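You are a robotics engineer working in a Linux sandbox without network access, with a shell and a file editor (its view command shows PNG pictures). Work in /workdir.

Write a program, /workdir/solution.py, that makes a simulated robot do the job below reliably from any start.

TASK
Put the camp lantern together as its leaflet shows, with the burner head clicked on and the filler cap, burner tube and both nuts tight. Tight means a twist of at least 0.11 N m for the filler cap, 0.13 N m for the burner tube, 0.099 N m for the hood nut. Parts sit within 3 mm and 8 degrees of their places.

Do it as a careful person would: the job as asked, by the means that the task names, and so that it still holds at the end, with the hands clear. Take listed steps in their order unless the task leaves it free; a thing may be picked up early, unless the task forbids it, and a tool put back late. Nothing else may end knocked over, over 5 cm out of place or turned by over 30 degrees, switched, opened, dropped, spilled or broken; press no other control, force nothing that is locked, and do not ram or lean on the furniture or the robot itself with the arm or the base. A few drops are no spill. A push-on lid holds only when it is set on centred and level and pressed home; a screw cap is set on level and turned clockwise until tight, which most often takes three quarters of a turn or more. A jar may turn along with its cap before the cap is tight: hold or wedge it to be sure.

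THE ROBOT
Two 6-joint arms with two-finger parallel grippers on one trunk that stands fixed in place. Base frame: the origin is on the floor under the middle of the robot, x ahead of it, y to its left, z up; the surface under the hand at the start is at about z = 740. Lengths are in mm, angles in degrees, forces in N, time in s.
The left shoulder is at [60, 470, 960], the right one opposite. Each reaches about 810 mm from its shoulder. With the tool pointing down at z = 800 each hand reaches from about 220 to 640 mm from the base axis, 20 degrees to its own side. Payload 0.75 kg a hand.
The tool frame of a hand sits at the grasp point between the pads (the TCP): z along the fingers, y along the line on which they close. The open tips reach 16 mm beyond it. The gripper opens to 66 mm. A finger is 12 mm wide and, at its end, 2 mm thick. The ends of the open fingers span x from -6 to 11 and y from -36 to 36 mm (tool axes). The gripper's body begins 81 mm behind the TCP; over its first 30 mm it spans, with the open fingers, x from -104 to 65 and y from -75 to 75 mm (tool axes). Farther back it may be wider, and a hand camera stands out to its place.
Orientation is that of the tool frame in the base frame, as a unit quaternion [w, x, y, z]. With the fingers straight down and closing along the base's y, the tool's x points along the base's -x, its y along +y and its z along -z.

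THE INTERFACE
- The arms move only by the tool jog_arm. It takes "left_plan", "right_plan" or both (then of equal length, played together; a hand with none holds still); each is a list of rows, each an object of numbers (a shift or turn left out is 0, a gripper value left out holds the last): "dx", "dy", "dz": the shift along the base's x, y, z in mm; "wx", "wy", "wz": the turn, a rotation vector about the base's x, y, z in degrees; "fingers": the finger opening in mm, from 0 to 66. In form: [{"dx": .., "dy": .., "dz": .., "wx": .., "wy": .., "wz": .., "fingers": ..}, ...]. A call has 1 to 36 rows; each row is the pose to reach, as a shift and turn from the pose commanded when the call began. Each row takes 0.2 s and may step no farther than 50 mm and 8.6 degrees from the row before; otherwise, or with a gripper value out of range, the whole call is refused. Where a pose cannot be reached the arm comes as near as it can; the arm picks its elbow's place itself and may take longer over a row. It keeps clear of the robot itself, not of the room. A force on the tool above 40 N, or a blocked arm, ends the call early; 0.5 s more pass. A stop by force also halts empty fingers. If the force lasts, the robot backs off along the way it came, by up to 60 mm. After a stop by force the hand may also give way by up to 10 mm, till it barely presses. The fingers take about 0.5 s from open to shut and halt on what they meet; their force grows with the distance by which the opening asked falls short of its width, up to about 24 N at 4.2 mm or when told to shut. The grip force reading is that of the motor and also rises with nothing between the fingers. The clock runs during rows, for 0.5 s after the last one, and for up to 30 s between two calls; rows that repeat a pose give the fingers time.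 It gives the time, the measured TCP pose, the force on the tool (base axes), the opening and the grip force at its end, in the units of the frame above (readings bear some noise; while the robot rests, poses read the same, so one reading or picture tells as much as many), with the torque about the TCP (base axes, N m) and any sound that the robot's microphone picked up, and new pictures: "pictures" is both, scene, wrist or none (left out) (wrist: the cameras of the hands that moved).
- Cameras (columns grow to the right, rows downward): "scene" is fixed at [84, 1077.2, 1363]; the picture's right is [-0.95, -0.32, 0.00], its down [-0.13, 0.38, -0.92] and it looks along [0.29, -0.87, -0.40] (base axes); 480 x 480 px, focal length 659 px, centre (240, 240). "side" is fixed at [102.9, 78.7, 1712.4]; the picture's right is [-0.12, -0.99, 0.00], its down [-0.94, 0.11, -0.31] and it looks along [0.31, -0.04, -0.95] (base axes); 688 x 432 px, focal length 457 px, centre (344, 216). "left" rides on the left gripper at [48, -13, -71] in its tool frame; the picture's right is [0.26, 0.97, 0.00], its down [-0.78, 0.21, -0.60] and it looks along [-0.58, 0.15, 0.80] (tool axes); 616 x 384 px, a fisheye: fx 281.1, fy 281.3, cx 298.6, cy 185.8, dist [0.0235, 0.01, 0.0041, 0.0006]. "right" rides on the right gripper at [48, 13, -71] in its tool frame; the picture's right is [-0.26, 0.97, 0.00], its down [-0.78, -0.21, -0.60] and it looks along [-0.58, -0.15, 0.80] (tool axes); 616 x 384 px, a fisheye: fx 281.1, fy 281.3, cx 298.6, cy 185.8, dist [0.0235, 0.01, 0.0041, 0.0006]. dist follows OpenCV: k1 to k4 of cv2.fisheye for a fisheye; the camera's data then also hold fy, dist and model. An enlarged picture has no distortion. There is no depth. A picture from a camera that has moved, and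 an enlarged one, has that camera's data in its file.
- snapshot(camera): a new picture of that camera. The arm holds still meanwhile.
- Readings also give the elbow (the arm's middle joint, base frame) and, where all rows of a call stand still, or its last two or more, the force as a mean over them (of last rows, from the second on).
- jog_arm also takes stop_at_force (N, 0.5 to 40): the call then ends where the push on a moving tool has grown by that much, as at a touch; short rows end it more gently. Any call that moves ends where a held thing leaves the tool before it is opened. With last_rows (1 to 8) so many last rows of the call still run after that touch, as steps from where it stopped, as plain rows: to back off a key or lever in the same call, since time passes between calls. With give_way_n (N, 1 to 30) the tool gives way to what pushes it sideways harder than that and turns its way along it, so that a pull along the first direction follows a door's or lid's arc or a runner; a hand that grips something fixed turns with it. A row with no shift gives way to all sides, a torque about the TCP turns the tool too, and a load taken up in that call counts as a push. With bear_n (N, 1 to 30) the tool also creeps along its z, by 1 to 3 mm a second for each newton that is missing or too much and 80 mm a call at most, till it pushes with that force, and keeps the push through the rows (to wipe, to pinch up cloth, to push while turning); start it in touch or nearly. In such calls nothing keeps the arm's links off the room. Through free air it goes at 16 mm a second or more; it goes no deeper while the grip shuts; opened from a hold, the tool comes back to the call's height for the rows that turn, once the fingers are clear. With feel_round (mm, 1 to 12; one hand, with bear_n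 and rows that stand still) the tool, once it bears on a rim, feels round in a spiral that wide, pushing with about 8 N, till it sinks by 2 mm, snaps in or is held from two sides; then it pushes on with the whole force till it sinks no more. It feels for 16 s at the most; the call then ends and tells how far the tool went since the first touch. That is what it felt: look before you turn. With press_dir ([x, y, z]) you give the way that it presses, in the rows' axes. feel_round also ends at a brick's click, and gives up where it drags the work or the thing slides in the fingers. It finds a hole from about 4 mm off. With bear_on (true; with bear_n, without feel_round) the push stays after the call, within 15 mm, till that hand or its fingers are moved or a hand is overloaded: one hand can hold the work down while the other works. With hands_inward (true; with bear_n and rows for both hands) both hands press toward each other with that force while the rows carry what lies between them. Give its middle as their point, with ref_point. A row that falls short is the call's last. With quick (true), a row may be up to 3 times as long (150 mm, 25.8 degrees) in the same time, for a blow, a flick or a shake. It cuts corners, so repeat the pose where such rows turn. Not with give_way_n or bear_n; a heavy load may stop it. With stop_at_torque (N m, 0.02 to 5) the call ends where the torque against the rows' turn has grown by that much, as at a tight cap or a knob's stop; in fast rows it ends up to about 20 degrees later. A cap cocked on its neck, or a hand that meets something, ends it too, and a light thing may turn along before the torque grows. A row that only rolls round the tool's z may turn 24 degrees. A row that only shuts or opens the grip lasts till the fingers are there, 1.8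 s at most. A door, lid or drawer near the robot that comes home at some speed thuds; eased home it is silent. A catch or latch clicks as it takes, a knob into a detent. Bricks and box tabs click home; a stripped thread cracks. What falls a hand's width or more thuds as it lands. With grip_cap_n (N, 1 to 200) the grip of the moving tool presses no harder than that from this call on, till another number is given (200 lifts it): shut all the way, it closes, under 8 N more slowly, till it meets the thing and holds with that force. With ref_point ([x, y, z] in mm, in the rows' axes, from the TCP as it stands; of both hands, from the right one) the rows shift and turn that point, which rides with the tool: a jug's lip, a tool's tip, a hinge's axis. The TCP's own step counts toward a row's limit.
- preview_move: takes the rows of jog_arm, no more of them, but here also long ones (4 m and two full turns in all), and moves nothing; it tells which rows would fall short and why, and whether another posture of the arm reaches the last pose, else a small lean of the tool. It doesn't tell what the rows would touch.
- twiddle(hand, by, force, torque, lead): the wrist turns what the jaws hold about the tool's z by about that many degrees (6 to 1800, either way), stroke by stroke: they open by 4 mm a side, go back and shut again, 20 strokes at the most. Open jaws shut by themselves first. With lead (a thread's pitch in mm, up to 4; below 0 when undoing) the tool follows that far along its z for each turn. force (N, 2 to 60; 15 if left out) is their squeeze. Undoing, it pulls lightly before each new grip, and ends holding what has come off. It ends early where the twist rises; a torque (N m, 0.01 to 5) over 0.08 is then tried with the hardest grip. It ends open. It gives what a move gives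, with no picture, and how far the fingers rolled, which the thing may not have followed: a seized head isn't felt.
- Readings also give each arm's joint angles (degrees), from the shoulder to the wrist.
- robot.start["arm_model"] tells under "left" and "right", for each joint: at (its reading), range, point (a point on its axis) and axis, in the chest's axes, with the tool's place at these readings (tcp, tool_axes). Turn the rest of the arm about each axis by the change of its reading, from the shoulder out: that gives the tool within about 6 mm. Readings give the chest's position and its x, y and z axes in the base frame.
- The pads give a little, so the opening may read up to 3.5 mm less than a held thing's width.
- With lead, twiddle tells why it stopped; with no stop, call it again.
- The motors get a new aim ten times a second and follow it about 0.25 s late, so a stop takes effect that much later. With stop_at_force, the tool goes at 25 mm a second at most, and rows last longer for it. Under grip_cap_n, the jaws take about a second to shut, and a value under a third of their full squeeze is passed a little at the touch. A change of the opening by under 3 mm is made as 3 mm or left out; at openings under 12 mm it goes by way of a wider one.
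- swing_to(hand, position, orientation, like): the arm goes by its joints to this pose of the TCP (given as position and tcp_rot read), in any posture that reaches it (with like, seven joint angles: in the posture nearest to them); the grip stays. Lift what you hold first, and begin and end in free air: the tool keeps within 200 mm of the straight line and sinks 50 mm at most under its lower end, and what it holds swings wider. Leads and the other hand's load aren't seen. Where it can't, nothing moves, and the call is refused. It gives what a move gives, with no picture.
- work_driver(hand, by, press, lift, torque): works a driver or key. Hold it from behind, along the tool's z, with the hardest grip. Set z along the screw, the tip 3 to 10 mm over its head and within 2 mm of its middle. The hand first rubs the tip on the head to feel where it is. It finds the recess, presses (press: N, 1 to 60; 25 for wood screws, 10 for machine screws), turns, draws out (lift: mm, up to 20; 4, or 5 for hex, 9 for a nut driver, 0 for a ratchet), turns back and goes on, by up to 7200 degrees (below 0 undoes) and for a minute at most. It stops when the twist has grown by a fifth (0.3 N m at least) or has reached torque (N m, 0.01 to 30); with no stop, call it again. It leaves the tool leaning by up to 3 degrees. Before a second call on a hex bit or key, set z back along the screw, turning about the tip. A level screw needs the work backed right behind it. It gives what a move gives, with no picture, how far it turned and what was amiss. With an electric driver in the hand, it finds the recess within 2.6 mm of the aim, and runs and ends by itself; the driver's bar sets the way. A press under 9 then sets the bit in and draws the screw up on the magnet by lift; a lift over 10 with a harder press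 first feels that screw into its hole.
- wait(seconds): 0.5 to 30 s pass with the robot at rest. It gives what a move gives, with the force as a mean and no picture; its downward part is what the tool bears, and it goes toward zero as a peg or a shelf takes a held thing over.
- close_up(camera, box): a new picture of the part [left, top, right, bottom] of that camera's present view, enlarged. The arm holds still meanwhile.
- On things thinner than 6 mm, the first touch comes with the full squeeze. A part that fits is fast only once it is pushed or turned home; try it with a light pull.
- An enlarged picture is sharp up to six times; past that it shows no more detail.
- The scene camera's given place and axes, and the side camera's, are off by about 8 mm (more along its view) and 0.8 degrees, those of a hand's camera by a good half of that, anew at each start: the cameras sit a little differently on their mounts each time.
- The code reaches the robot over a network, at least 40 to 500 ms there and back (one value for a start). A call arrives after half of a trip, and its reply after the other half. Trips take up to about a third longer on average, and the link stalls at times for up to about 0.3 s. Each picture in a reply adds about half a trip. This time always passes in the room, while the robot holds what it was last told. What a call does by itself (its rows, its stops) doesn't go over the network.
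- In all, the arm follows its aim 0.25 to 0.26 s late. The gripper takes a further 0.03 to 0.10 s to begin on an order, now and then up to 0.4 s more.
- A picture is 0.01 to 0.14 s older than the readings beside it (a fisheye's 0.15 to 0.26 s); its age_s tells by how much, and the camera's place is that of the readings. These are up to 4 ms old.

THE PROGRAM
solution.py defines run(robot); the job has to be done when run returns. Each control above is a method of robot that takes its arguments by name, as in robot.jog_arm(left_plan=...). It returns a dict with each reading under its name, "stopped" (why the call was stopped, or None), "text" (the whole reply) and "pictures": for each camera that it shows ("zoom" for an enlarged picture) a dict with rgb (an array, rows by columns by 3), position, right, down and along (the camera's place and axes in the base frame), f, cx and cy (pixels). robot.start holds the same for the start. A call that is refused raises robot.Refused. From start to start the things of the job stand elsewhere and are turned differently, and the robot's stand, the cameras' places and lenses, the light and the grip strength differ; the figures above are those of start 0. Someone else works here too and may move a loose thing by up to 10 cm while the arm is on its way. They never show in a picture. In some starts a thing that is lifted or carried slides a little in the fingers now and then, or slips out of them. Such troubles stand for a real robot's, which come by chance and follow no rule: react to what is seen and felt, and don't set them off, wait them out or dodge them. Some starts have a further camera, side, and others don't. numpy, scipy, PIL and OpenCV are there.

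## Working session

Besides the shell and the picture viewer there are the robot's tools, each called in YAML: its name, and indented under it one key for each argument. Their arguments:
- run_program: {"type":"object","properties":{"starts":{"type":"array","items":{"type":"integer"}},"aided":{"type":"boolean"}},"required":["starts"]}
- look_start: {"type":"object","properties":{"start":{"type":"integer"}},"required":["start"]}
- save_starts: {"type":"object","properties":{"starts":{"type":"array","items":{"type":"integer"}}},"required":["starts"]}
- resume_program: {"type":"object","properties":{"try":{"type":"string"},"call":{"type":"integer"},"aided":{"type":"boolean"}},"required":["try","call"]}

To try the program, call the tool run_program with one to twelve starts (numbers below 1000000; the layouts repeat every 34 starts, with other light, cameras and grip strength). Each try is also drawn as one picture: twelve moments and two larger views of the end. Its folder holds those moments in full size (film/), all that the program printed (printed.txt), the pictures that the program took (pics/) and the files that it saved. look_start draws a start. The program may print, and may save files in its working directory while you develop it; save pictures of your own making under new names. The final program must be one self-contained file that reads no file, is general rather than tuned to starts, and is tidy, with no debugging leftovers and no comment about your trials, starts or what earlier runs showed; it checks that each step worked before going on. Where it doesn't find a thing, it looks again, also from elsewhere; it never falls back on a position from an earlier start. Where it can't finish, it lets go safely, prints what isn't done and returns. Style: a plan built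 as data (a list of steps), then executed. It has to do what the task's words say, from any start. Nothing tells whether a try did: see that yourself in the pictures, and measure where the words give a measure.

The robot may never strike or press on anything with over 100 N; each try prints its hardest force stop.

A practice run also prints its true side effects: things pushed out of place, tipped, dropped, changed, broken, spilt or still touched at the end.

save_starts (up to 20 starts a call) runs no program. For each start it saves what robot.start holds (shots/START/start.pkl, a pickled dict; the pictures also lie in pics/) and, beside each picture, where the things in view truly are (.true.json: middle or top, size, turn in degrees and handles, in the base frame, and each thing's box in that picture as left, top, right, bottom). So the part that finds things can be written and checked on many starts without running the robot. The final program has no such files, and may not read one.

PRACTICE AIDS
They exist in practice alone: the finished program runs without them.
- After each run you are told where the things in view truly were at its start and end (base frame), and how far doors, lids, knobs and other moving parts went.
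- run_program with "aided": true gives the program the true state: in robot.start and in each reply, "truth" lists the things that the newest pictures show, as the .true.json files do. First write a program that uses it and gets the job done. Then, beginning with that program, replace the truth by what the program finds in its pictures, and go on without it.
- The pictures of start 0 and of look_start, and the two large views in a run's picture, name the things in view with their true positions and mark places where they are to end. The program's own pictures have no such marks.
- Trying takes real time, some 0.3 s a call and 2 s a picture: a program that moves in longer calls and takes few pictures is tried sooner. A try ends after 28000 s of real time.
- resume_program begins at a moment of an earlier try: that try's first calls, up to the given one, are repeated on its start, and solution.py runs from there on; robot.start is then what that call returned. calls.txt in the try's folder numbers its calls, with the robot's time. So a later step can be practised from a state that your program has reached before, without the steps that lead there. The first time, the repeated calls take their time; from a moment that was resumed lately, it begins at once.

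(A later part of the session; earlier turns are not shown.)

```bash
cd /workdir; cat src/h_job.py
```

```text
# ----------------------------------------------------- looking and carrying

# Poses of the left hand from which the table is searched; the right one mirrors them.
LOOKOUTS = [((390, 120, 980), 0, -25), ((460, 120, 980), 30, -15), ((320, 40, 980), -30, -15),
            ((460, 280, 980), -30, -15), ((390, 280, 980), -30, -30), ((470, 100, 970), -10, 25),
            ((370, 190, 980), -5, 22)]
REST = ((270, 380, 1010), -10, 0)


def mirrored(hand, point, heading, lean):
    side = 1 if hand.side == "left" else -1
    return pointing(np.multiply(point, (1, side, 1)), side * heading, lean)


def yaws_of(name, at, swing):
    """The turns through which a thing is sought; the hood's small holes need fine ones."""
    if name not in SWINGS and not lies(at):
        return ()
    swing = min(swing, SWINGS.get(name, 180))
    return np.arange(-90, 90, 3) if name == "hood" else np.arange(-swing, swing + 1, 10)


class Bench:
    """The two hands at the table: what they see, and how they fetch things."""

    def __init__(self, robot):
        self.robot, self.scene, self.tries = robot, Scene(), 0
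        self.left, self.right = self.hands = [Hand(robot, side) for side in ("left", "right")]

    def group(self, name):
        """A thing and the parts that ride on it."""
        scene = self.scene
        riders = {"tank": scene.built, "block": scene.pegged}.get(name, ())
        return [name, *riders]

    def close_view(self, hand, name, points, margin):
        view = hand.zoom(np.vstack([points + s * margin * a for s in (-1, 1) for a in np.eye(3)[:2]]))
        return view.by_blueness() if name == "globe" else view

    def sight(self, hand, name, poses, search, unsure=None):
        """An enlarged picture of a thing at any of some poses; its solids; what may hide it."""
        scene, names = self.scene, self.group(name)
        solids = [Placed(shape_of(n), scene.on(name, n), lines=n == name or n not in ("globe", unsure))
                  for n in names]
        skin = Placed(solids).skin()[::3]
        view = self.close_view(hand, name, np.vstack([apply(at, skin) for at in poses]), search + 3)
        return view, solids, [scene.placed(n) for n in scene.names(*names)] + hand.load()

    def look(self, hand, name, search=12.0, swing=0, unsure=None):
        """Measures a thing near to where it was; tells whether it is there."""
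        scene, at = self.scene, self.scene.at(name)
        view, solids, hiders = self.sight(hand, name, [at], search, unsure)
        found = hand.measure(view, solids, at, search, hiders, middle_of(name),
                             yaws_of(name, at, swing), name in scene.propped)
        self.note(name, view, solids, hiders, found)
        if found.count < 40 or found.share < (0.4 if self.faint(name) else 0.5):
            return False
        scene.put(name, hand.learn(found))
        return True

    def faint(self, name):
        """Whether a thing's lines show less clearly than most."""
        return name == "globe" or name in self.scene.pegged or name == "tank" and len(self.group(name)) > 4

    def identify(self, hand, name, guesses):
        """Measures a thing if it is near to one of some guessed poses; tells whether it is."""
        scene, middle, least = self.scene, middle_of(name), 0.48 if self.faint(name) else 0.6
        view, solids, hiders = self.sight(hand, name, guesses, 25)

        def measured(at, propped=False):
            return hand.measure(view, solids, at, 25, hiders, middle, yaws_of(name, at, 180), propped)

        def merit_of(found):
            return (min(found.share, found.worst + 0.15) * (found.count >= 80)
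                    - tilt_of(found.guess) / 4000 - 0.1 * found.propped)

        found = max(map(measured, guesses), key=merit_of)
        standing = [at for at in guesses if tilt_of(at) < 45]
        if name in scene.last and standing and 0.25 < merit_of(found) < least + 0.12:
            leaning = fit_propped(view, solids, standing, hiders, middle, yaws_of(name, standing[0], 180))
            if apply(leaning, skin_of(name))[:, 2].min() > TABLE - 15:
                found = max(found, measured(leaning, True), key=merit_of)
        self.note(name, view, solids, hiders, found)
        rivals = [n for n in scene.names("block", *self.group(name))
                  if name != "block" and (found.share < 0.8 or kind_of(n) == kind_of(name))]
        if merit_of(found) < least or scene.taken(view.eye, apply(found.at, middle), rivals):
            return False
        scene.put(name, hand.learn(found))
        scene.propped |= {name} if found.propped else set()
        return True

    def note(self, *a):
        pass

    def spot(self, hand, view, name):
        """Seeks a thing at its likeliest places in a wide picture; tells whether it is found."""
        scene = self.scene
        members = ({n: at[:3, 3] for n, at in scene.pegged.items()} if name == "block"
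                   else {name: np.zeros(3)})
        known = [apply(scene.at(n), skin_of(n)) for n in scene.names("block", *self.group(name))]
        places = [[at] for at in scene.haunts(name)]
        places += [scene.postures(name, self.tries > 0, view.eye, *place)
                   for place in candidates(view, members, known)]
        return any(view.shows(apply(guesses[0], skin_of(name)[::5])) > 0.75
                   and self.identify(hand, name, guesses) for guesses in places)

    def find(self, names):
        """Searches the table for some things, from one place after the other."""
        first = max(self.tries - 1, 0)
        for lookout, hand in itertools.product(LOOKOUTS[first:] + LOOKOUTS[:first], self.hands):
            if names or not hand.measured:
                self.travel(hand, mirrored(hand, *lookout))
                if not hand.holds:
                    hand.grip(66)
                    if not hand.measured:
                        hand.find_fingers()
                view = hand.snapshot()
                names = [name for name in names if not self.spot(hand, view, name)]
        if names:
            self.scene.doubted.clear()
            raise Trouble("cannot find the " + ", ".join(names))
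        self.scene.back = max(self.scene.back, self.scene.points()[:, 0].max() + 15)

    def travel(self, hand, target):
        """Takes a hand to a pose, with the other one out of its way."""
        for other in self.hands:
            if other is not hand:
                self.rest(other)
        hand.resting = False
        self.fly(hand, target)

    def rest(self, hand):
        if not hand.resting:
            self.fly(hand, mirrored(hand, *REST))
            hand.resting = True

    def fly(self, hand, target):
        """Takes a hand up, over what is in its way, and down to a pose."""
        here, scene = hand.tool, self.scene
        points = scene.points() if scene.names() else np.zeros((0, 3))
        load = Hull(apply(hand.held, skin_of(hand.holds)), True) if hand.holds else None

        def clear(q):
            return scene.clearance(hand.side, hand.links.pose(q + hand.offsets), hand.gap, points, load)

        def column(tool, top):
            return [hand.raised(tool, z)
                    for z in np.linspace(tool[2, 3], top, int(max(top - tool[2, 3], 0) / 22) + 2)]

        ways = []
        for top in min(here[2, 3], target[2, 3]) + np.arange(0, 260, 20):
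            up, down = column(here, top), column(target, top)[::-1]
            count = int(max(norm(change(hand.links.pose(up[-1]), hand.links.pose(down[0]))[:3]) / 25,
                            abs(up[-1] - down[0]).max() / 6.5)) + 2
            over = list(np.linspace(up[-1], down[0], count))
            least = min(map(clear, over))
            ways.append((min(least, 22) - top / 1000, up + over[1:-1] + down))
            if least > 22 or least > min(map(clear, (hand.q, down[-1]))) - 1.5 and count < 4:
                break
        hand.follow(max(ways, key=lambda way: way[0])[1])

    def survey(self):
        self.find([name for name in ("tank", "block", "hood", "frame", "collar", "mantle", "globe")
                   if name not in self.scene.loose])

    def see_again(self, hand, name, search):
        """Measures a thing that is about to be taken."""
        scene = self.scene
        if name in scene.built:
            return self.see_again(hand, "tank", search)
        if name in scene.pegged and self.look(hand, "block", search):
            search = 5
        if not (self.look(hand, name, search, swing=10) or self.look(hand, name, 30, swing=60)):
            raise Lost(name)

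    def reach_for(self, hand, name, grip):
        """Brings the open fingers round a thing, by sight."""
        scene = self.scene
        hand.grip(opening(name, grip))
        hover, planned = grip @ pose((0, 0, -38)), scene.at(name)
        above = pose((0, 0, max(TABLE + 135 - apply(planned @ hover, TIPS)[2], 0)))
        self.travel(hand, hand.links.pose(hand.raised(above @ planned @ hover, 0) + hand.offsets))
        view = hand.outlook([scene.placed(n) for n in scene.names(*self.group(name))])
        if name not in scene.loose or view.shows(apply(planned, skin_of(name))) > 0.5:
            self.see_again(hand, name, 20)
        self.travel(hand, scene.at(name) @ hover)
        for _ in range(3):
            self.see_again(hand, name, 8)
            shift, turn = hand.error(scene.at(name) @ hover)
            if norm(shift) < 7 and norm(turn) < 3:
                break
            hand.line(scene.at(name) @ hover)
        target = scene.at(name) @ grip
        if norm(change(planned @ grip, target)[:3]) > 25:
            raise Trouble(f"the {name} has moved")
        hand.line(target @ pose((0, 0, -18)), 8)
        hand.alight(target, TIPS, 0.9)

    def close_on(self, hand, name, grip):
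        hand.grip(0, grip_cap_n=PARTS[name].squeeze)
        if abs(hand.gap - width_of(name, grip)) > 4:
            raise Trouble(f"the fingers closed to {hand.gap:.0f} mm on the {name}")

    def take(self, hand, name, grip):
        scene = self.scene
        self.reach_for(hand, name, grip)
        self.close_on(hand, name, grip)
        hand.holds, hand.held = name, inv(hand.tool) @ scene.at(name)
        hand.held[1, 3] -= apply(hand.held @ grip, TIPS)[1]
        height = 46 if name == "plunger" else 24
        scene.remove(name)
        scene.doubted.clear()
        self.lift(hand, height, 6)
        self.see_load(hand)

    def lift(self, hand, height, pace):
        tool = hand.tool
        hand.follow([hand.raised(tool, tool[2, 3] + z)
                     for z in np.linspace(0, height, int(height / pace) + 2)[1:]])

    def see_load(self, hand):
        """Measures how the part lies in the fingers; it may have slid or swung in them."""
        name, keyed = hand.holds, PARTS[hand.holds].keyed
        view = self.close_view(hand, name, apply(hand.tool @ hand.held, skin_of(name)), 10)
        axes, pads = np.kron(np.eye(2), view.tool[:3, :3]), apply(inv(hand.held), TIPS)

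        def fitted(swing, doubt, search, yaws=()):
            guess = changed(view.tool @ hand.held, swing * axes[:, 4], pads)
            return fit(view, shape_of(name), guess, axes @ doubt @ axes.T, search, (), pads, yaws)

        fast = fitted(0, spread(1.2, 0.4, 1.2, 1.5, 2, 3 if keyed else 1), 4)
        slid = max((fitted(swing, spread(5, 0.5, 5, 2, 10, 8 if keyed else 1), 12,
                           range(-15, 16, 3) if keyed else ()) for swing in (-6, 0, 6)),
                   key=lambda f: f.share)
        found = slid if slid.share > max(fast.share + 0.03, 0.45) else fast
        self.note("held " + name, view, shape_of(name), [], found)
        if found.share < PARTS[name].share:
            raise Trouble(f"cannot see the {name} in the fingers")
        hand.held = inv(view.tool) @ found.at

    def height(self, hand):
        """Of the held part's foot over the table."""
        return (hand.tool @ hand.held)[2, 3] - TABLE

    def lower(self, hand, place, height):
        """One step of the held part's foot toward a point; gives the height that it is at."""
        hand.steer(hand.held[:3, 3], np.array([*place, TABLE + height]))
        return self.height(hand)

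    def sink(self, hand, place, until, lead=4.8):
        """Lowers the held part's foot to a height; tells whether nothing stood in the way."""
        goal = height = self.height(hand)
        while height > until and height - goal < lead:
            goal = min(goal, height + 1) - 1.3
            height = self.lower(hand, place, goal)
        return height <= until

    def put_down(self, hand, at):
        """Leaves the held part at a pose."""
        name = hand.holds
        self.travel(hand, pose((0, 0, 30)) @ at @ inv(hand.held))
        self.see_load(hand)
        hand.line(pose((0, 0, 8)) @ at @ inv(hand.held), 5)
        self.sink(hand, at[:2, 3], at[2, 3] - TABLE - 10)
        self.scene.put(name, settled(hand.tool @ hand.held, at, middle_of(name)))
        self.let_go(hand)
        self.see_again(hand, name, 8)

    def move(self, name, hand, grip, at):
        self.take(hand, name, grip)
        self.put_down(hand, at)

    def put_aside(self, name, way):
        """Takes a part out of the tank's way."""
        scene = self.scene
        for hand in nearest_first(scene, self.hands, name):
            for grip, at in ways_to_move(scene, hand, name, free_spots(scene, [hand], name, way)):
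                return self.move(name, hand, grip, at)
        raise Trouble(f"no room to put the {name} aside")

    def bring_near(self, name):
        """Moves a part, and stands it up if it has fallen over, till a hand can take it
        in a grip that also sets it on; gives that hand and grip."""
        scene = self.scene
        for _ in range(4):
            choice = best_grip(scene, self.hands, name)
            if choice:
                return choice
            move = next_move(scene, self.hands, name, 1) or next_move(scene, self.hands, name, 2)
            if not move:
                break
            self.move(name, *move)
        raise Lost(name, "no hand can take the {} to its seat")

    def slide_tank(self):
        """Slides the tank by its post to where the hands can work on it from above."""
        scene = self.scene
        way, yaw, blocking = tank_way(scene, *self.hands)
        for name in blocking:
            self.put_aside(name, way)
        for _ in range(10):
            at = scene.at("tank")
            way = way[norm(way - at[:2, 3]).argmin():]
            if norm(way[-1] - at[:2, 3]) < 9 and abs(wrap(yaw - yaw_of(at))) < 10:
                return
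            self.slide(way, yaw)
        raise Trouble("the tank does not slide to its place")

    def slide(self, way, yaw):
        """One pull, as far along the way as one grip allows."""
        scene, best = self.scene, (-1, None)
        at, points = scene.at("tank"), scene.points("tank")
        length = np.r_[0, np.cumsum(norm(np.diff(way, axis=0)))]
        stops = np.linspace(0, length[-1], int(length[-1] / 20) + 3)
        for hand in self.hands:
            for value, grip in ways_to_take(scene, hand, "tank"):
                tools = [upright([*(np.interp(s, length, c) for c in way.T), TABLE],
                                 yaw_of(at) + t * wrap(yaw - yaw_of(at))) @ grip
                         for s, t in zip(stops, np.linspace(0, 1, len(stops)))]
                fits = np.cumprod([merit(scene, hand, [tool], 16, points) > 17 for tool in tools])
                value += 30 * fits.mean()
                if fits.sum() > 1 and value > best[0]:
                    best = value, (hand, grip, tools[1:min(fits.sum(), 9)])
        if best[1] is None:
            raise Trouble("no hand can slide the tank")
        hand, grip, tools = best[1]
        self.reach_for(hand, "tank", grip)
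        self.close_on(hand, "tank", grip)
        hand.follow([hand.angles(tool) for tool in tools], loaded=True)
        scene.put("tank", flat(hand.tool @ inv(grip)))
        self.let_go(hand)
        if not self.look(hand, "tank", 15, swing=20):
            raise Lost("tank")

    def let_go(self, hand, by=17):
        hand.grip(min(hand.gap + by, 66))
        hand.holds = None
        self.lift(hand, 40, 8)
```

```bash
cd /workdir; cat src/i_build.py
```

```text
# ------------------------------------------------------ putting it together

# Offsets at which a part that stands on a rim is tried, in turn.
SEEK = [radius * spin("z", 360 * k / count)[:2, 0]
        for radius, count in ((0, 1), (1.2, 6), (2.3, 8)) for k in range(count)]


class Assembly(Bench):
    """The steps of the job.  Each goes on from the state that it finds."""

    def __init__(self, robot):
        super().__init__(robot)
        self.rehearsed = None

    def holder(self, name):
        return next((hand for hand in self.hands if hand.holds == name), None)

    def place_of(self, name):
        return (self.scene.at("tank") @ self.scene.seat(name))[:2, 3]

    def fetch(self, name):
        """Takes a part in a grip in which it can be set on."""
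        if self.holder(name) or name in self.scene.built:
            return
        hand, grip = self.bring_near(name)
        if PARTS[name].blinds:
            self.rehearse(hand, name, grip)
        self.take(hand, name, grip)

    def best_seat(self, hand, name, grip):
        return max(ways_to_seat(self.scene, hand, name, grip), key=lambda way: way[0])[1]

    def over(self, seat, height):
        """The pose of a part whose foot is at a height over its seat on the tank."""
        return self.scene.at("tank") @ pose((0, 0, height - seat[2, 3])) @ seat

    def rehearse(self, hand, name, grip):
        """Measures the rods with the empty hand, from where it will hold a part over them."""
        seat = self.best_seat(hand, name, grip)
        hand.grip(opening(name, grip))
        for height in hover_of(name) + 20, PARTS[name].gates[0] + 8:
            self.travel(hand, self.over(seat, height) @ grip)
            self.see_again(hand, "tank", 15)
        self.see_rods(hand)
        self.rehearsed = hand.offsets, hand.doubt, hand.learnt_at

    def see_rods(self, hand):
        found = self.see_seat(hand, "frame")
        if found.share > 0.5:
            top = apply(found.at, (0, 0, length_of("frame")))
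            self.scene.built["frame"] = upright((*top[:2], PARTS["frame"].seat[2]), yaw_of(found.at))

    def feed(self, hand, name, gate):
        """Lowers the held part through a narrow place, feeling round if it stands on the rim."""
        place, through = self.place_of(name), gate - PARTS[name].depth
        if self.sink(hand, place, through):
            return True
        return any(self.lower(hand, place + offset, gate - 5.5) <= through
                   for offset in np.repeat(SEEK, 2, 0))

    def set_on(self, name):
        """Brings the held part over its seat and down onto it."""
        scene, part, hand = self.scene, PARTS[name], self.holder(name)
        if name in scene.built:
            return
        if part.blinds:
            hand.offsets, hand.doubt, hand.learnt_at = self.rehearsed
        seat = self.best_seat(hand, name, inv(hand.held))
        askew = pose(turn=(0, 0, part.keyed * (0, 2.5, -2.5)[self.tries % 3]))

        def tool(height):
            return self.over(seat, height) @ askew @ inv(hand.held)

        self.travel(hand, tool(hover_of(name)))
        if not part.blinds:
            self.see_again(hand, "tank", 12)
        hand.snapped = False
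        for gate in part.gates:
            self.see_load(hand)
            hand.line(tool(gate + 11), 6)
            if not part.blinds:
                self.look(hand, "tank", 3)
            hand.line(tool(gate + 5), 3)
            if not self.feed(hand, name, gate) and not part.clicks:
                raise Trouble(f"the {name} does not go in")
        rest = seat[2, 3] + (part.thread.travel if part.thread else 0)
        if self.height(hand) > rest + 12:
            hand.line(tool(rest + 5), 3, loaded=True)
        self.sink(hand, self.place_of(name), rest - 3)
        if part.clicks:
            self.click(hand, name)
        elif self.height(hand) > rest + 2.5:
            self.sink(hand, self.place_of(name), rest + 1, lead=9)
        self.see_load(hand)
        if self.height(hand) > rest + 4.5 or tilt_of(hand.tool @ hand.held) > 6:
            raise Trouble(f"the {name} does not go down")
        scene.built[name] = pose((0, 0, rest - seat[2, 3])) @ seat

    def click(self, hand, name):
        """Presses the held part down, harder and harder, till it is heard to snap home."""
        for force in (12, 16, 20, 24, 28, 32):
            if not hand.snapped:
                self.lower(hand, self.place_of(name), self.height(hand) - force / hand.STIFFNESS)
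        if not hand.snapped:
            raise Trouble(f"the {name} does not click on")

    def turning_hand(self, name):
        """The hand that holds a part on the tank; it takes hold of it if none does."""
        if not self.holder(name):
            scene, grip = self.scene, grip_pose(name, 0, 0)
            _, seat, hand = max(((*way, hand) for hand in self.hands
                                 for way in ways_to_seat(scene, hand, name, grip)),
                                key=lambda way: way[0])
            scene.built[name] = pose((0, 0, scene.built[name][2, 3] - seat[2, 3])) @ seat
            self.reach_for(hand, name, grip)
            hand.holds, hand.held = name, inv(grip)
        return self.holder(name)

    def regrip(self, hand, name, heading, by_sight):
        """Opens the fingers, turns them back to a heading and takes hold of the part again."""
        scene, grip = self.scene, grip_pose(name, heading, 0)

        def target():
            return upright(scene.at(name)[:3, 3], yaw_of(scene.at("tank"))) @ grip

        hand.grip(opening(name, grip, 10))
        hand.holds = None
        hand.roll(hand.angles(target())[5] - hand.q[5])
        if by_sight:
            self.see_again(hand, "tank", 6)
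        hand.alight(target(), TIPS)
        self.close_on(hand, name, grip)
        hand.holds, hand.held = name, inv(hand.tool) @ scene.at(name)

    def screw(self, name, short=None):
        """Turns a part that is set on till it is tight, or so many degrees short of its seat:
        in long strokes at first, and then in short steps, with the tank pressed down, till it
        has resisted for several of them."""
        scene, part, hand = self.scene, PARTS[name], self.turning_hand(name)
        thread, pitch = part.thread, part.thread.travel / part.thread.turn
        first = 90 * np.sign(yaw_of(inv(scene.at("tank")) @ hand.tool)) + thread.stroke
        left, unseen, room, excess = (scene.built[name][2, 3] - part.seat[2]) / pitch, np.inf, 0, 0
        while excess < 0.18 and (short is None or left > short + 1):
            if left < -thread.turn / 3:
                raise Trouble(f"the {name} does not get tight")
            if room < 5:
                by_sight = unseen > 80 or excess > 0
                self.regrip(hand, name, first, by_sight)
                unseen, room = 0 if by_sight else unseen, 2 * thread.stroke
            step = min(5 if excess > 0.01 else max(left - (short or 70), 12), room)
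            hand.roll(step, 5 if step < 13 else 1)
            excess = max(excess + np.clip(hand.twist() - thread.tight - 0.01, -0.01, 0.07), 0)
            left, unseen, room = left - step, unseen + step, room - step
            scene.built[name][2, 3] = part.seat[2] + max(left, 0) * pitch
            self.trace(hand, name, thread.turn - left)
        if short is None:
            scene.built[name] = scene.seat(name)

    def run_down(self, name):
        """Turns a nut down to the hood; a single tight nut would lever the hood up."""
        self.screw(name, short=50)

    def trace(self, *a):
        pass

    def see_tank_without(self, hand, name):
        """Measures the tank by all that is on it but one part."""
        if not (self.look(hand, "tank", 8, swing=10, unsure=name)
                or self.look(hand, "tank", 30, swing=60, unsure=name)):
            raise Lost("tank")

    def see_seat(self, hand, name):
        """Measures how a part sits on the tank; gives the fit of its pose there."""
        scene = self.scene
        view = self.close_view(hand, name, apply(scene.at(name), skin_of(name)), 9)
        others = [scene.placed(n) for n in scene.names(name)]
        doubt = spread(0.6, 0.6, 4, 1.5, 1.5, 2 if PARTS[name].keyed else 0.1)
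        found = fit(view, shape_of(name), scene.at(name), doubt, 6, others, middle_of(name))
        self.note("seat " + name, view, shape_of(name), others, found)
        found.at = inv(scene.at("tank")) @ found.at
        return found

    def check(self, name):
        """Lets go of a part and makes sure by sight that it sits where it belongs.
        One that does not is left to be screwed farther down, or to be taken again."""
        scene, part, hand = self.scene, PARTS[name], self.holder(name)
        if hand:
            self.let_go(hand, 9)
        else:
            hand = min(self.hands, key=lambda h: h.resting)
        self.see_tank_without(hand, name)
        found = self.see_seat(hand, name)
        off = found.at[:3, 3] - scene.seat(name)[:3, 3]
        if found.share < part.share:
            raise Trouble(f"cannot see the {name} in its place")
        if norm(off[:2]) > 2.8 or abs(off[2]) > (3 if part.thread else 2) or tilt_of(found.at) > 5:
            if not part.thread and not part.clicks:
                scene.remove(name)
                scene.put(name, scene.at("tank") @ found.at)
            raise Trouble(f"the {name} does not sit in its place")
        if part.keyed:
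            scene.built[name] = flat(found.at, part.seat[2])
        if name == "tube":
            self.see_tank_without(hand, "frame")
            self.see_rods(hand)

    def get_free(self):
        """Takes the hands up, away from the work; they keep only what is loose."""
        for hand in self.hands:
            if not hand.resting:
                if hand.holds in self.scene.built or hand.gap < 8:
                    hand.holds = None
                if not hand.holds:
                    hand.grip(min(hand.gap + 10, 66))
                if hand.tool[2, 3] < TABLE + 230:
                    self.lift(hand, 40, 8)

    def recover(self, trouble):
        """Gets the hands free again and finds what is lost or has been dropped."""
        scene, sought = self.scene, []
        self.get_free()
        if isinstance(trouble, Lost):
            name = trouble.name
            sought = [name] if name == "tank" else ["block"] if name in scene.pegged else []
            if name != "tank":
                if self.tries > 1:
                    scene.doubted.append(apply(scene.at(name), middle_of(name)))
                scene.remove(name)
        self.find(sought + [n for n in scene.last if n not in scene.names() and not self.holder(n)])

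    def put_back(self):
        """Leaves a part that is still held where it was taken from."""
        self.get_free()
        for hand in self.hands:
            if hand.holds:
                self.put_down(hand, self.scene.last[hand.holds])

    def withdraw(self):
        for hand in self.hands:
            self.rest(hand)


# ---------------------------------------------------------------- the plan

PUT_ON = (Assembly.fetch, Assembly.set_on, Assembly.check)
SCREW_ON = (Assembly.fetch, Assembly.set_on, Assembly.screw, Assembly.check)
RUN_DOWN = (Assembly.fetch, Assembly.set_on, Assembly.run_down, Assembly.check)
TIGHTEN = (Assembly.screw, Assembly.check)

# What each step does, its actions, and the thing that they are done to.
PLAN = [
    ("find the parts", (Assembly.survey,)),
    ("slide the tank within reach", (Assembly.slide_tank,)),
    ("screw on the filler cap", SCREW_ON, "cap"),
    ("put in the pump plunger", PUT_ON, "plunger"),
    ("put on the collar", PUT_ON, "collar"),
    ("put on the frame", PUT_ON, "frame"),
    ("screw on the burner tube", SCREW_ON, "tube"),
    ("click on the burner head", PUT_ON, "head"),
    ("put on the mantle", PUT_ON, "mantle"),
    ("put on the globe", PUT_ON, "globe"),
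    ("put on the hood", PUT_ON, "hood"),
    ("run down the first nut", RUN_DOWN, "nut 1"),
    ("screw on the second nut", SCREW_ON, "nut 2"),
    ("tighten the first nut", TIGHTEN, "nut 1"),
    ("tighten the second nut", TIGHTEN, "nut 2"),
    ("take the hands away", (Assembly.withdraw,)),
]
GIVE_UP = [("put the part back", (Assembly.put_back,)), PLAN[-1]]


def carry_out(job, title, actions, *thing):
    """Does one step, with up to five more tries; tells whether it is done."""
    trouble = None
    for job.tries in range(6):
        try:
            if trouble:
                job.recover(trouble)
            for action in actions:
                action(job, *thing)
            return True
        except (Trouble, job.robot.Refused) as error:
            trouble = error
            print(f"{title}: {error}")
    return False


def run(robot):
    job = Assembly(robot)
    for k, step in enumerate(PLAN):
        if not carry_out(job, *step):
            print("Not done: " + "; ".join(title for title, *_ in PLAN[k:]))
            for rest in GIVE_UP:
                carry_out(job, *rest)
            return
```

```bash
cd /workdir; cat src/d_arm.py src/e_hand.py
```

```text
# ---------------------------------------------------------------- the arms

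class Trouble(Exception):
    """A step that did not work."""


class Lost(Trouble):
    """A thing is not where it was thought to be."""

    def __init__(self, name, message="the {} is not where it was"):
        super().__init__(message.format(name))
        self.name = name


def pointing(tcp, heading, lean=0.0, roll=0.0):
    """A tool pose: the fingers lean from straight down toward the heading; without
    roll they close across the heading and the camera is on the near side."""
    T = np.eye(4)
    T[:3, :3] = spin("z", heading) @ spin("y", 180.0 - lean) @ spin("z", roll)
    T[:3, 3] = tcp
    return T


class Links:
    """The kinematics of an arm.  Its angles are the waist's, the upper arm's from
    upright, the elbow's bend, the forearm's roll, the wrist's bend and the hand's roll."""

    def __init__(self, start, side):
        model = start["arm_model"][side]
        shoulder, elbow, wrist = np.array(model["point"])[[1, 3, 5]]
        self.shoulder = start["chest position"] + shoulder @ np.array(start["chest axes"])
        self.upper, self.fore = norm(elbow - shoulder), norm(wrist - elbow)
        self.hand = norm(model["tcp"] - wrist)

    def chain(self, q):
        """The tool's pose, and each joint's axis and a point on it."""
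        waist = spin("z", q[0])
        upper = waist @ spin("y", q[1])
        fore = upper @ spin("y", q[2]) @ spin("z", q[3])
        elbow = self.shoulder + self.upper * upper[:, 2]
        wrist = elbow + self.fore * fore[:, 2]
        T = np.eye(4)
        T[:3, :3] = fore @ spin("y", q[4]) @ spin("z", q[5])
        T[:3, 3] = wrist + self.hand * T[:3, 2]
        axes = np.array([waist[:, 2], waist[:, 1], waist[:, 1], fore[:, 2], fore[:, 1], T[:3, 2]])
        return T, axes, np.array([self.shoulder, self.shoulder, elbow, wrist, wrist, wrist])

    def pose(self, q):
        return self.chain(q)[0]

    def rates(self, q, point):
        """How a point that rides with the tool shifts and turns for a degree of each joint."""
        _, axes, points = self.chain(q)
        return np.c_[np.radians(np.cross(axes, point - points)), axes].T

    def angles(self, T):
        """The angles for a pose; the elbow is straight where it is out of reach."""
        w = T[:3, 3] - self.hand * T[:3, 2] - self.shoulder
        cos = (w @ w - self.upper ** 2 - self.fore ** 2) / (2 * self.upper * self.fore)
        bend = np.arccos(np.clip(cos, -1, 1))
        lift = (np.arctan2(norm(w[:2]), w[2])
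                - np.arctan2(self.fore * np.sin(bend), self.upper + self.fore * np.cos(bend)))
        q = np.degrees([np.arctan2(w[1], w[0]), lift, bend])
        R = (spin("z", q[0]) @ spin("y", q[1] + q[2])).T @ T[:3, :3]
        return np.r_[q, np.degrees([np.arctan2(R[1, 2], R[0, 2]), np.arccos(R[2, 2].clip(-1, 1)),
                                    np.arctan2(R[2, 1], -R[2, 0])])]

    @staticmethod
    def room(q):
        """By how many degrees the angles keep clear of the limits and of straight joints."""
        return min(80.3 - q[1], q[2] - 12, 160 - q[2], 100 - abs(q[3]), q[4] - 10, 122 - q[4],
                   170 - abs(q[5]))


class Arm:
    """An arm with soft joints.  Each joint trails its aim by up to its PLAY, so a move
    aims past its goal by that much, and the readings are used to correct what is left."""

    PLAY = np.array([0.10, 1.22, 0.28, 0.14, 0.14, 0.08])
    STIFFNESS = 1.2     # N for each mm by which the shoulder aims into what it presses on

    def __init__(self, robot, side):
        self.robot, self.side = robot, side
        self.links = Links(robot.start, side)
        self.offsets, self.snapped = np.zeros(6), False
        self.read(robot.start)
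        self.aim, self.sag, self.tracked = self.q.copy(), np.array([0, -0.3, -0.5, 0, 0, 0]), True

    def read(self, reply):
        w, *xyz = reply[self.side + "_tcp_rot"]
        turn = Rotation.from_quat([*xyz, w]).as_rotvec(degrees=True)
        self.q = self.links.angles(pose(reply[self.side + "_position"], turn))
        self.gap = reply[self.side + "_finger_gap"]
        self.force = np.array(reply[self.side + "_contact_force"])
        self.torque = np.array(reply[self.side + "_torque"])
        self.reply = reply
        self.snapped |= any(sound in reply["text"] for sound in ("snap", "click"))

    @property
    def tool(self):
        """Where the tool is thought to be."""
        return self.links.pose(self.q + self.offsets)

    def angles(self, T):
        """The readings at which the tool has this pose."""
        return self.links.angles(T) - self.offsets

    def raised(self, tool, height):
        """The angles that hold the tool this high, nearer to the shoulder if need be."""
        tool = pose((0, 0, max(height - tool[2, 3], 0))) @ tool
        inward = unit((self.links.shoulder - tool[:3, 3]) * (1, 1, 0))
        return next((q for q in (self.angles(pose(d * inward) @ tool) for d in range(0, 150, 3))
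                     if q[2] > 15 and q[4] < 122), self.angles(tool))

    def send(self, aims, gap=None, **options):
        """Takes the motors' aims through these angles, and then the fingers to a gap."""
        steps = [self.aim]
        for aim in aims:
            step = inv(self.links.pose(steps[-1])) @ self.links.pose(aim)
            count = int(max(norm(step[:3, 3]) / 42, norm(turn_of(step)) / 7.8)) + 1
            steps += list(np.linspace(steps[-1], aim, count + 1)[1:])
        for first in range(1, len(steps), 35):
            base, rows = self.links.pose(self.aim + self.sag), []
            for aim in steps[first:first + 35]:
                T = self.links.pose(aim + self.sag)
                change = np.r_[T[:3, 3] - base[:3, 3], turn_of(T @ inv(base))]
                rows.append(dict(zip(("dx", "dy", "dz", "wx", "wy", "wz"), change.tolist())))
            if gap is not None and first + 35 >= len(steps):
                rows.append({**rows[-1], "fingers": float(gap)})
            self.read(self.robot.jog_arm(**{self.side + "_plan": rows}, **options))
            self.aim = aim
            if self.reply["stopped"] or "out of reach" in self.reply["text"]:
                self.aim, self.tracked = self.q.copy(), False
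                raise Trouble(self.reply["stopped"] or "out of reach")

    def follow(self, path, loaded=False):
        """Leads the joints along a path of readings, with their play taken up."""
        before, lag, aims = self.q, self.aim - self.q, []
        for last, q in zip([self.q, *path], path):
            lag = np.where(abs(q - last) > 0.01, np.sign(q - last) * self.PLAY, lag)
            aims += [q + lag] if aims else [last + lag, q + lag]
        self.send(aims + aims[-1:])
        if not loaded:
            self.find_aim(before, lag, range(6))

    def find_aim(self, before, lag, joints):
        """Joints that have just moved freely show where their aims truly lie."""
        moved = ((self.q - before) * np.sign(lag) > 0.15) | (abs(self.q - before) > 2)
        lag = np.where(moved, lag, (self.aim - self.q).clip(-self.PLAY, self.PLAY))
        off = np.where(np.isin(range(6), joints), self.q + lag - self.aim, 0)
        self.aim, self.sag = self.aim + off, (self.sag - self.tracked * off).clip(-3, 3)
        self.tracked |= moved[1:5].all()

    def line(self, target, pace=25.0, loaded=False):
        """Moves the tool straight to a pose, by pace mm a row at the most."""
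        here = self.tool
        shift, turn = target[:3, 3] - here[:3, 3], turn_of(inv(here) @ target)
        count = int(max(norm(shift) / pace, norm(turn) / 7)) + 1
        path = [self.angles(pose(t * shift) @ here @ pose(turn=t * turn))
                for t in np.arange(1, count + 1) / count]
        if min(self.links.room(q) for q in path) < -4:
            raise Trouble("out of reach")
        self.follow(path, loaded)

    def slack(self):
        """The aim at which the arm stays where it is and presses on nothing."""
        return self.q + (self.aim - self.q).clip(-0.8 * self.PLAY, 0.8 * self.PLAY)

    def roll(self, angle, force=None):
        """Turns the tool about its own axis, pressing it down with about this force."""
        aim = self.aim.copy()
        if force is not None:
            rate = abs(self.links.rates(self.q, self.tool[:3, 3])[2, 1])
            aim[1] = self.q[1] + self.PLAY[1] + force / self.STIFFNESS / rate
        self.send([aim, aim + np.eye(6)[5] * angle])

    def twist(self):
        """The torque with which the tool is turned clockwise."""
        return -self.torque @ self.tool[:3, 2]

    def error(self, target, point=(0, 0, 0)):
        """The shift of a point of the tool, and the turn, that are missing to a pose."""
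        return apply(target, point) - apply(self.tool, point), turn_of(target @ inv(self.tool))

    def steer(self, point, goal, slack=0.3):
        """One step that lowers a point of the tool to a goal by waist, shoulder and wrist.
        If something stops it above the goal, the shoulder presses it there lightly."""
        before, here, lag = self.q, apply(self.tool, point), self.aim - self.q
        J = self.links.rates(self.q + self.offsets, here)[:3]
        wrist = max((3, 4), key=lambda k: abs(np.linalg.det(J[:2, [0, k]])))
        sink = np.linalg.solve(J[:, [0, 1, wrist]], goal - here)[1]
        likely = np.clip(sink, 0, 2 / abs(J[2, 1])) * (lag[1] < self.PLAY[1] + 0.22)
        step = np.zeros(6)
        step[[0, wrist]] = np.linalg.solve(J[:2, [0, wrist]], (goal - here - likely * J[:, 1])[:2])
        step *= abs(step) * norm(J.T) > slack
        lag = np.where(step != 0, np.sign(step) * self.PLAY, lag)
        step[1], lag[1] = sink, self.PLAY[1]
        self.send([self.q + lag + step] * 2)
        self.find_aim(before, lag, [0, wrist])

    def alight(self, target, point, across=0.7):
        """Brings a point of the tool from above to where it lies at a pose."""
        shift, turn = self.error(target, point)
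        if not -7 < shift[2] < 2.5 or norm(turn) > 1.6 or norm(shift[:2]) > 5:
            if shift[2] > -7:
                self.line(pose((0, 0, 9)) @ target, 5)
            self.line(pose((0, 0, 3)) @ target, 4)
        for _ in range(6):
            shift, _ = self.error(target, point)
            if norm(shift[:2]) < across and shift[2] > -1.3:
                break
            self.steer(point, apply(target, point) + (0, 0, 0.5))


# --------------------------------------------------------------- the hands

TIPS = (0, 0, 14)


def both_fingers(points, gap):
    return [(np.array(points, float) + (0, gap / 2, 0)) * (1, side, 1) for side in (1, -1)]


def finger_lines(gap):
    front, back, notch = (8.1, -0.12, 16.2), (-1.9, -0.12, 16.2), (1.85, 1.67, -1.5)
    ends = [(front, back), (back, (-15.8, 3.76, -22.2)), (front, (13.6, 2.75, -12.2)),
            ((8.1, 1.7, 16.2), (13.6, 14.4, -12.2)), (notch, (4.9, 3.25, -17.2)),
            (notch, (-5.65, 3.76, -22.2))]
    return [Lines(e) for e in both_fingers(ends, gap)]


def finger_bodies(gap):
    corners = (box((8.6, -2.4), (-0.5, 2.3), (16.7,)) + box((21, -26), (6, 24), (-40,))
               + box((29, -29), (6, 26), (-52,)) + box((29, -29), (6, 26), (-62,)))
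    return [Hull(c, plain=True) for c in both_fingers(corners, gap)]


class Hand(Arm):
    """An arm with its fingers and its camera.  The offsets of its joints are learnt
    from things that are known to stand upright at a known height."""

    def __init__(self, robot, side):
        super().__init__(robot, side)
        self.lens = robot.start["pictures"][side]
        self.camera = inv(self.links.pose(self.q)) @ camera_pose(self.lens)
        self.sign = 1 if side == "left" else -1
        self.mount, self.measured = np.eye(4), False
        self.holds, self.held, self.resting = None, None, False
        back = np.linalg.inv(self.links.rates(self.q, self.tool[:3, 3]))
        self.vague = back @ spread(4, 4, 4, 2, 2, 2) @ back.T + 0.1 * np.eye(6)
        self.doubt, self.learnt_at = self.vague, self.q

    def load(self):
        return [Placed(shape_of(self.holds), self.tool @ self.held)] if self.holds else []

    def picture(self, data):
        at = self.links.pose(self.q) @ self.camera
        at[:3, :3] = camera_pose(data)[:3, :3]
        picture = Picture(data, self.tool @ self.mount @ inv(self.links.pose(self.q)) @ at,
                          [Placed(finger_bodies(self.gap), self.tool)])
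        picture.tool = self.tool
        return picture

    def outlook(self, hiders=()):
        """The wide view as it is now, for telling what a picture would show."""
        return Picture(self.lens, self.tool @ self.mount @ self.camera,
                       [Placed(finger_bodies(self.gap), self.tool), *hiders])

    def snapshot(self):
        self.read(self.robot.wait(seconds=0.5))
        return self.picture(self.robot.snapshot(camera=self.side)["pictures"][self.side])

    def zoom(self, points):
        """An enlarged picture round these points."""
        self.read(self.robot.wait(seconds=0.5))
        view = self.outlook()
        pixels = view.project(points).clip(0, view.size)
        least = max(90, view.size[0] * view.scale(np.mean(points, 0)) / 8)
        size = min(max(np.ptp(pixels, axis=0).max(), least), view.size[1] - 2)
        corner = ((pixels.min(0) + pixels.max(0) - size) / 2).clip(0, view.size - size - 1)
        frame = [int(v) for v in (*corner, *(corner.astype(int) + size))]
        return self.picture(self.robot.close_up(camera=self.side, box=frame)["pictures"]["zoom"])

    def grip(self, gap, **options):
        self.send([self.slack()] * 2, gap, **options)

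    def find_fingers(self):
        """Measures where the fingers truly lie in the camera's view, half shut and open."""
        found = []
        for gap in (30, 66):
            self.grip(gap)
            lines = finger_lines(self.gap)
            ends = np.vstack([line.ends for line in lines]).reshape(-1, 3)
            view = self.zoom(apply(self.tool, np.vstack([ends + 8, ends - 8])))
            view.screens, tool = [], view.tool
            best = fit(view, lines, tool, spread(4, 4, 4, 0.1, 0.1, 0.1), 12)
            found.append(change(np.eye(4), inv(best.at) @ tool))
            if best.share < 0.5:
                return
        if norm(found[0] - found[1]) < 3:
            self.mount, self.measured = changed(self.mount, np.mean(found, 0)), True

    def measure(self, view, solids, guess, search, others, pivot, yaws, propped=False):
        """Fits a thing whose height and tilt are known, unless it is propped on something.
        A round one is given no yaws."""
        travel = min(norm((self.q - self.learnt_at)[:5]) / 150, 0.4)
        self.doubt, self.learnt_at = self.doubt + self.vague * (travel ** 2 + 0.001), self.q
        J = self.links.rates(self.q + self.offsets, apply(guess, pivot))
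        rise, tip = (8, 5) if propped else (0.85, 1.5) if lies(guess) else (0.15, 0.1)
        swing = max(np.ptp(yaws), 6) if len(yaws) else 0.1
        doubt = J @ self.doubt @ J.T + spread(60, 60, rise, tip, tip, swing)
        found = fit(view, solids, guess, doubt, search, others, pivot, yaws)
        found.gain = -self.doubt @ J.T @ np.linalg.inv(doubt)
        found.step, found.gained = change(guess, found.at, pivot), doubt - found.doubt
        found.pivot, found.guess, found.propped = pivot, guess, propped
        return found

    def learn(self, found):
        """Takes a measurement into the joints' offsets; gives the thing's pose."""
        before = self.tool
        self.offsets = self.offsets + found.gain @ found.step
        self.doubt = self.doubt - found.gain @ found.gained @ found.gain.T
        at = self.tool @ inv(before) @ found.at
        return at if found.propped else settled(at, found.guess, found.pivot)
```

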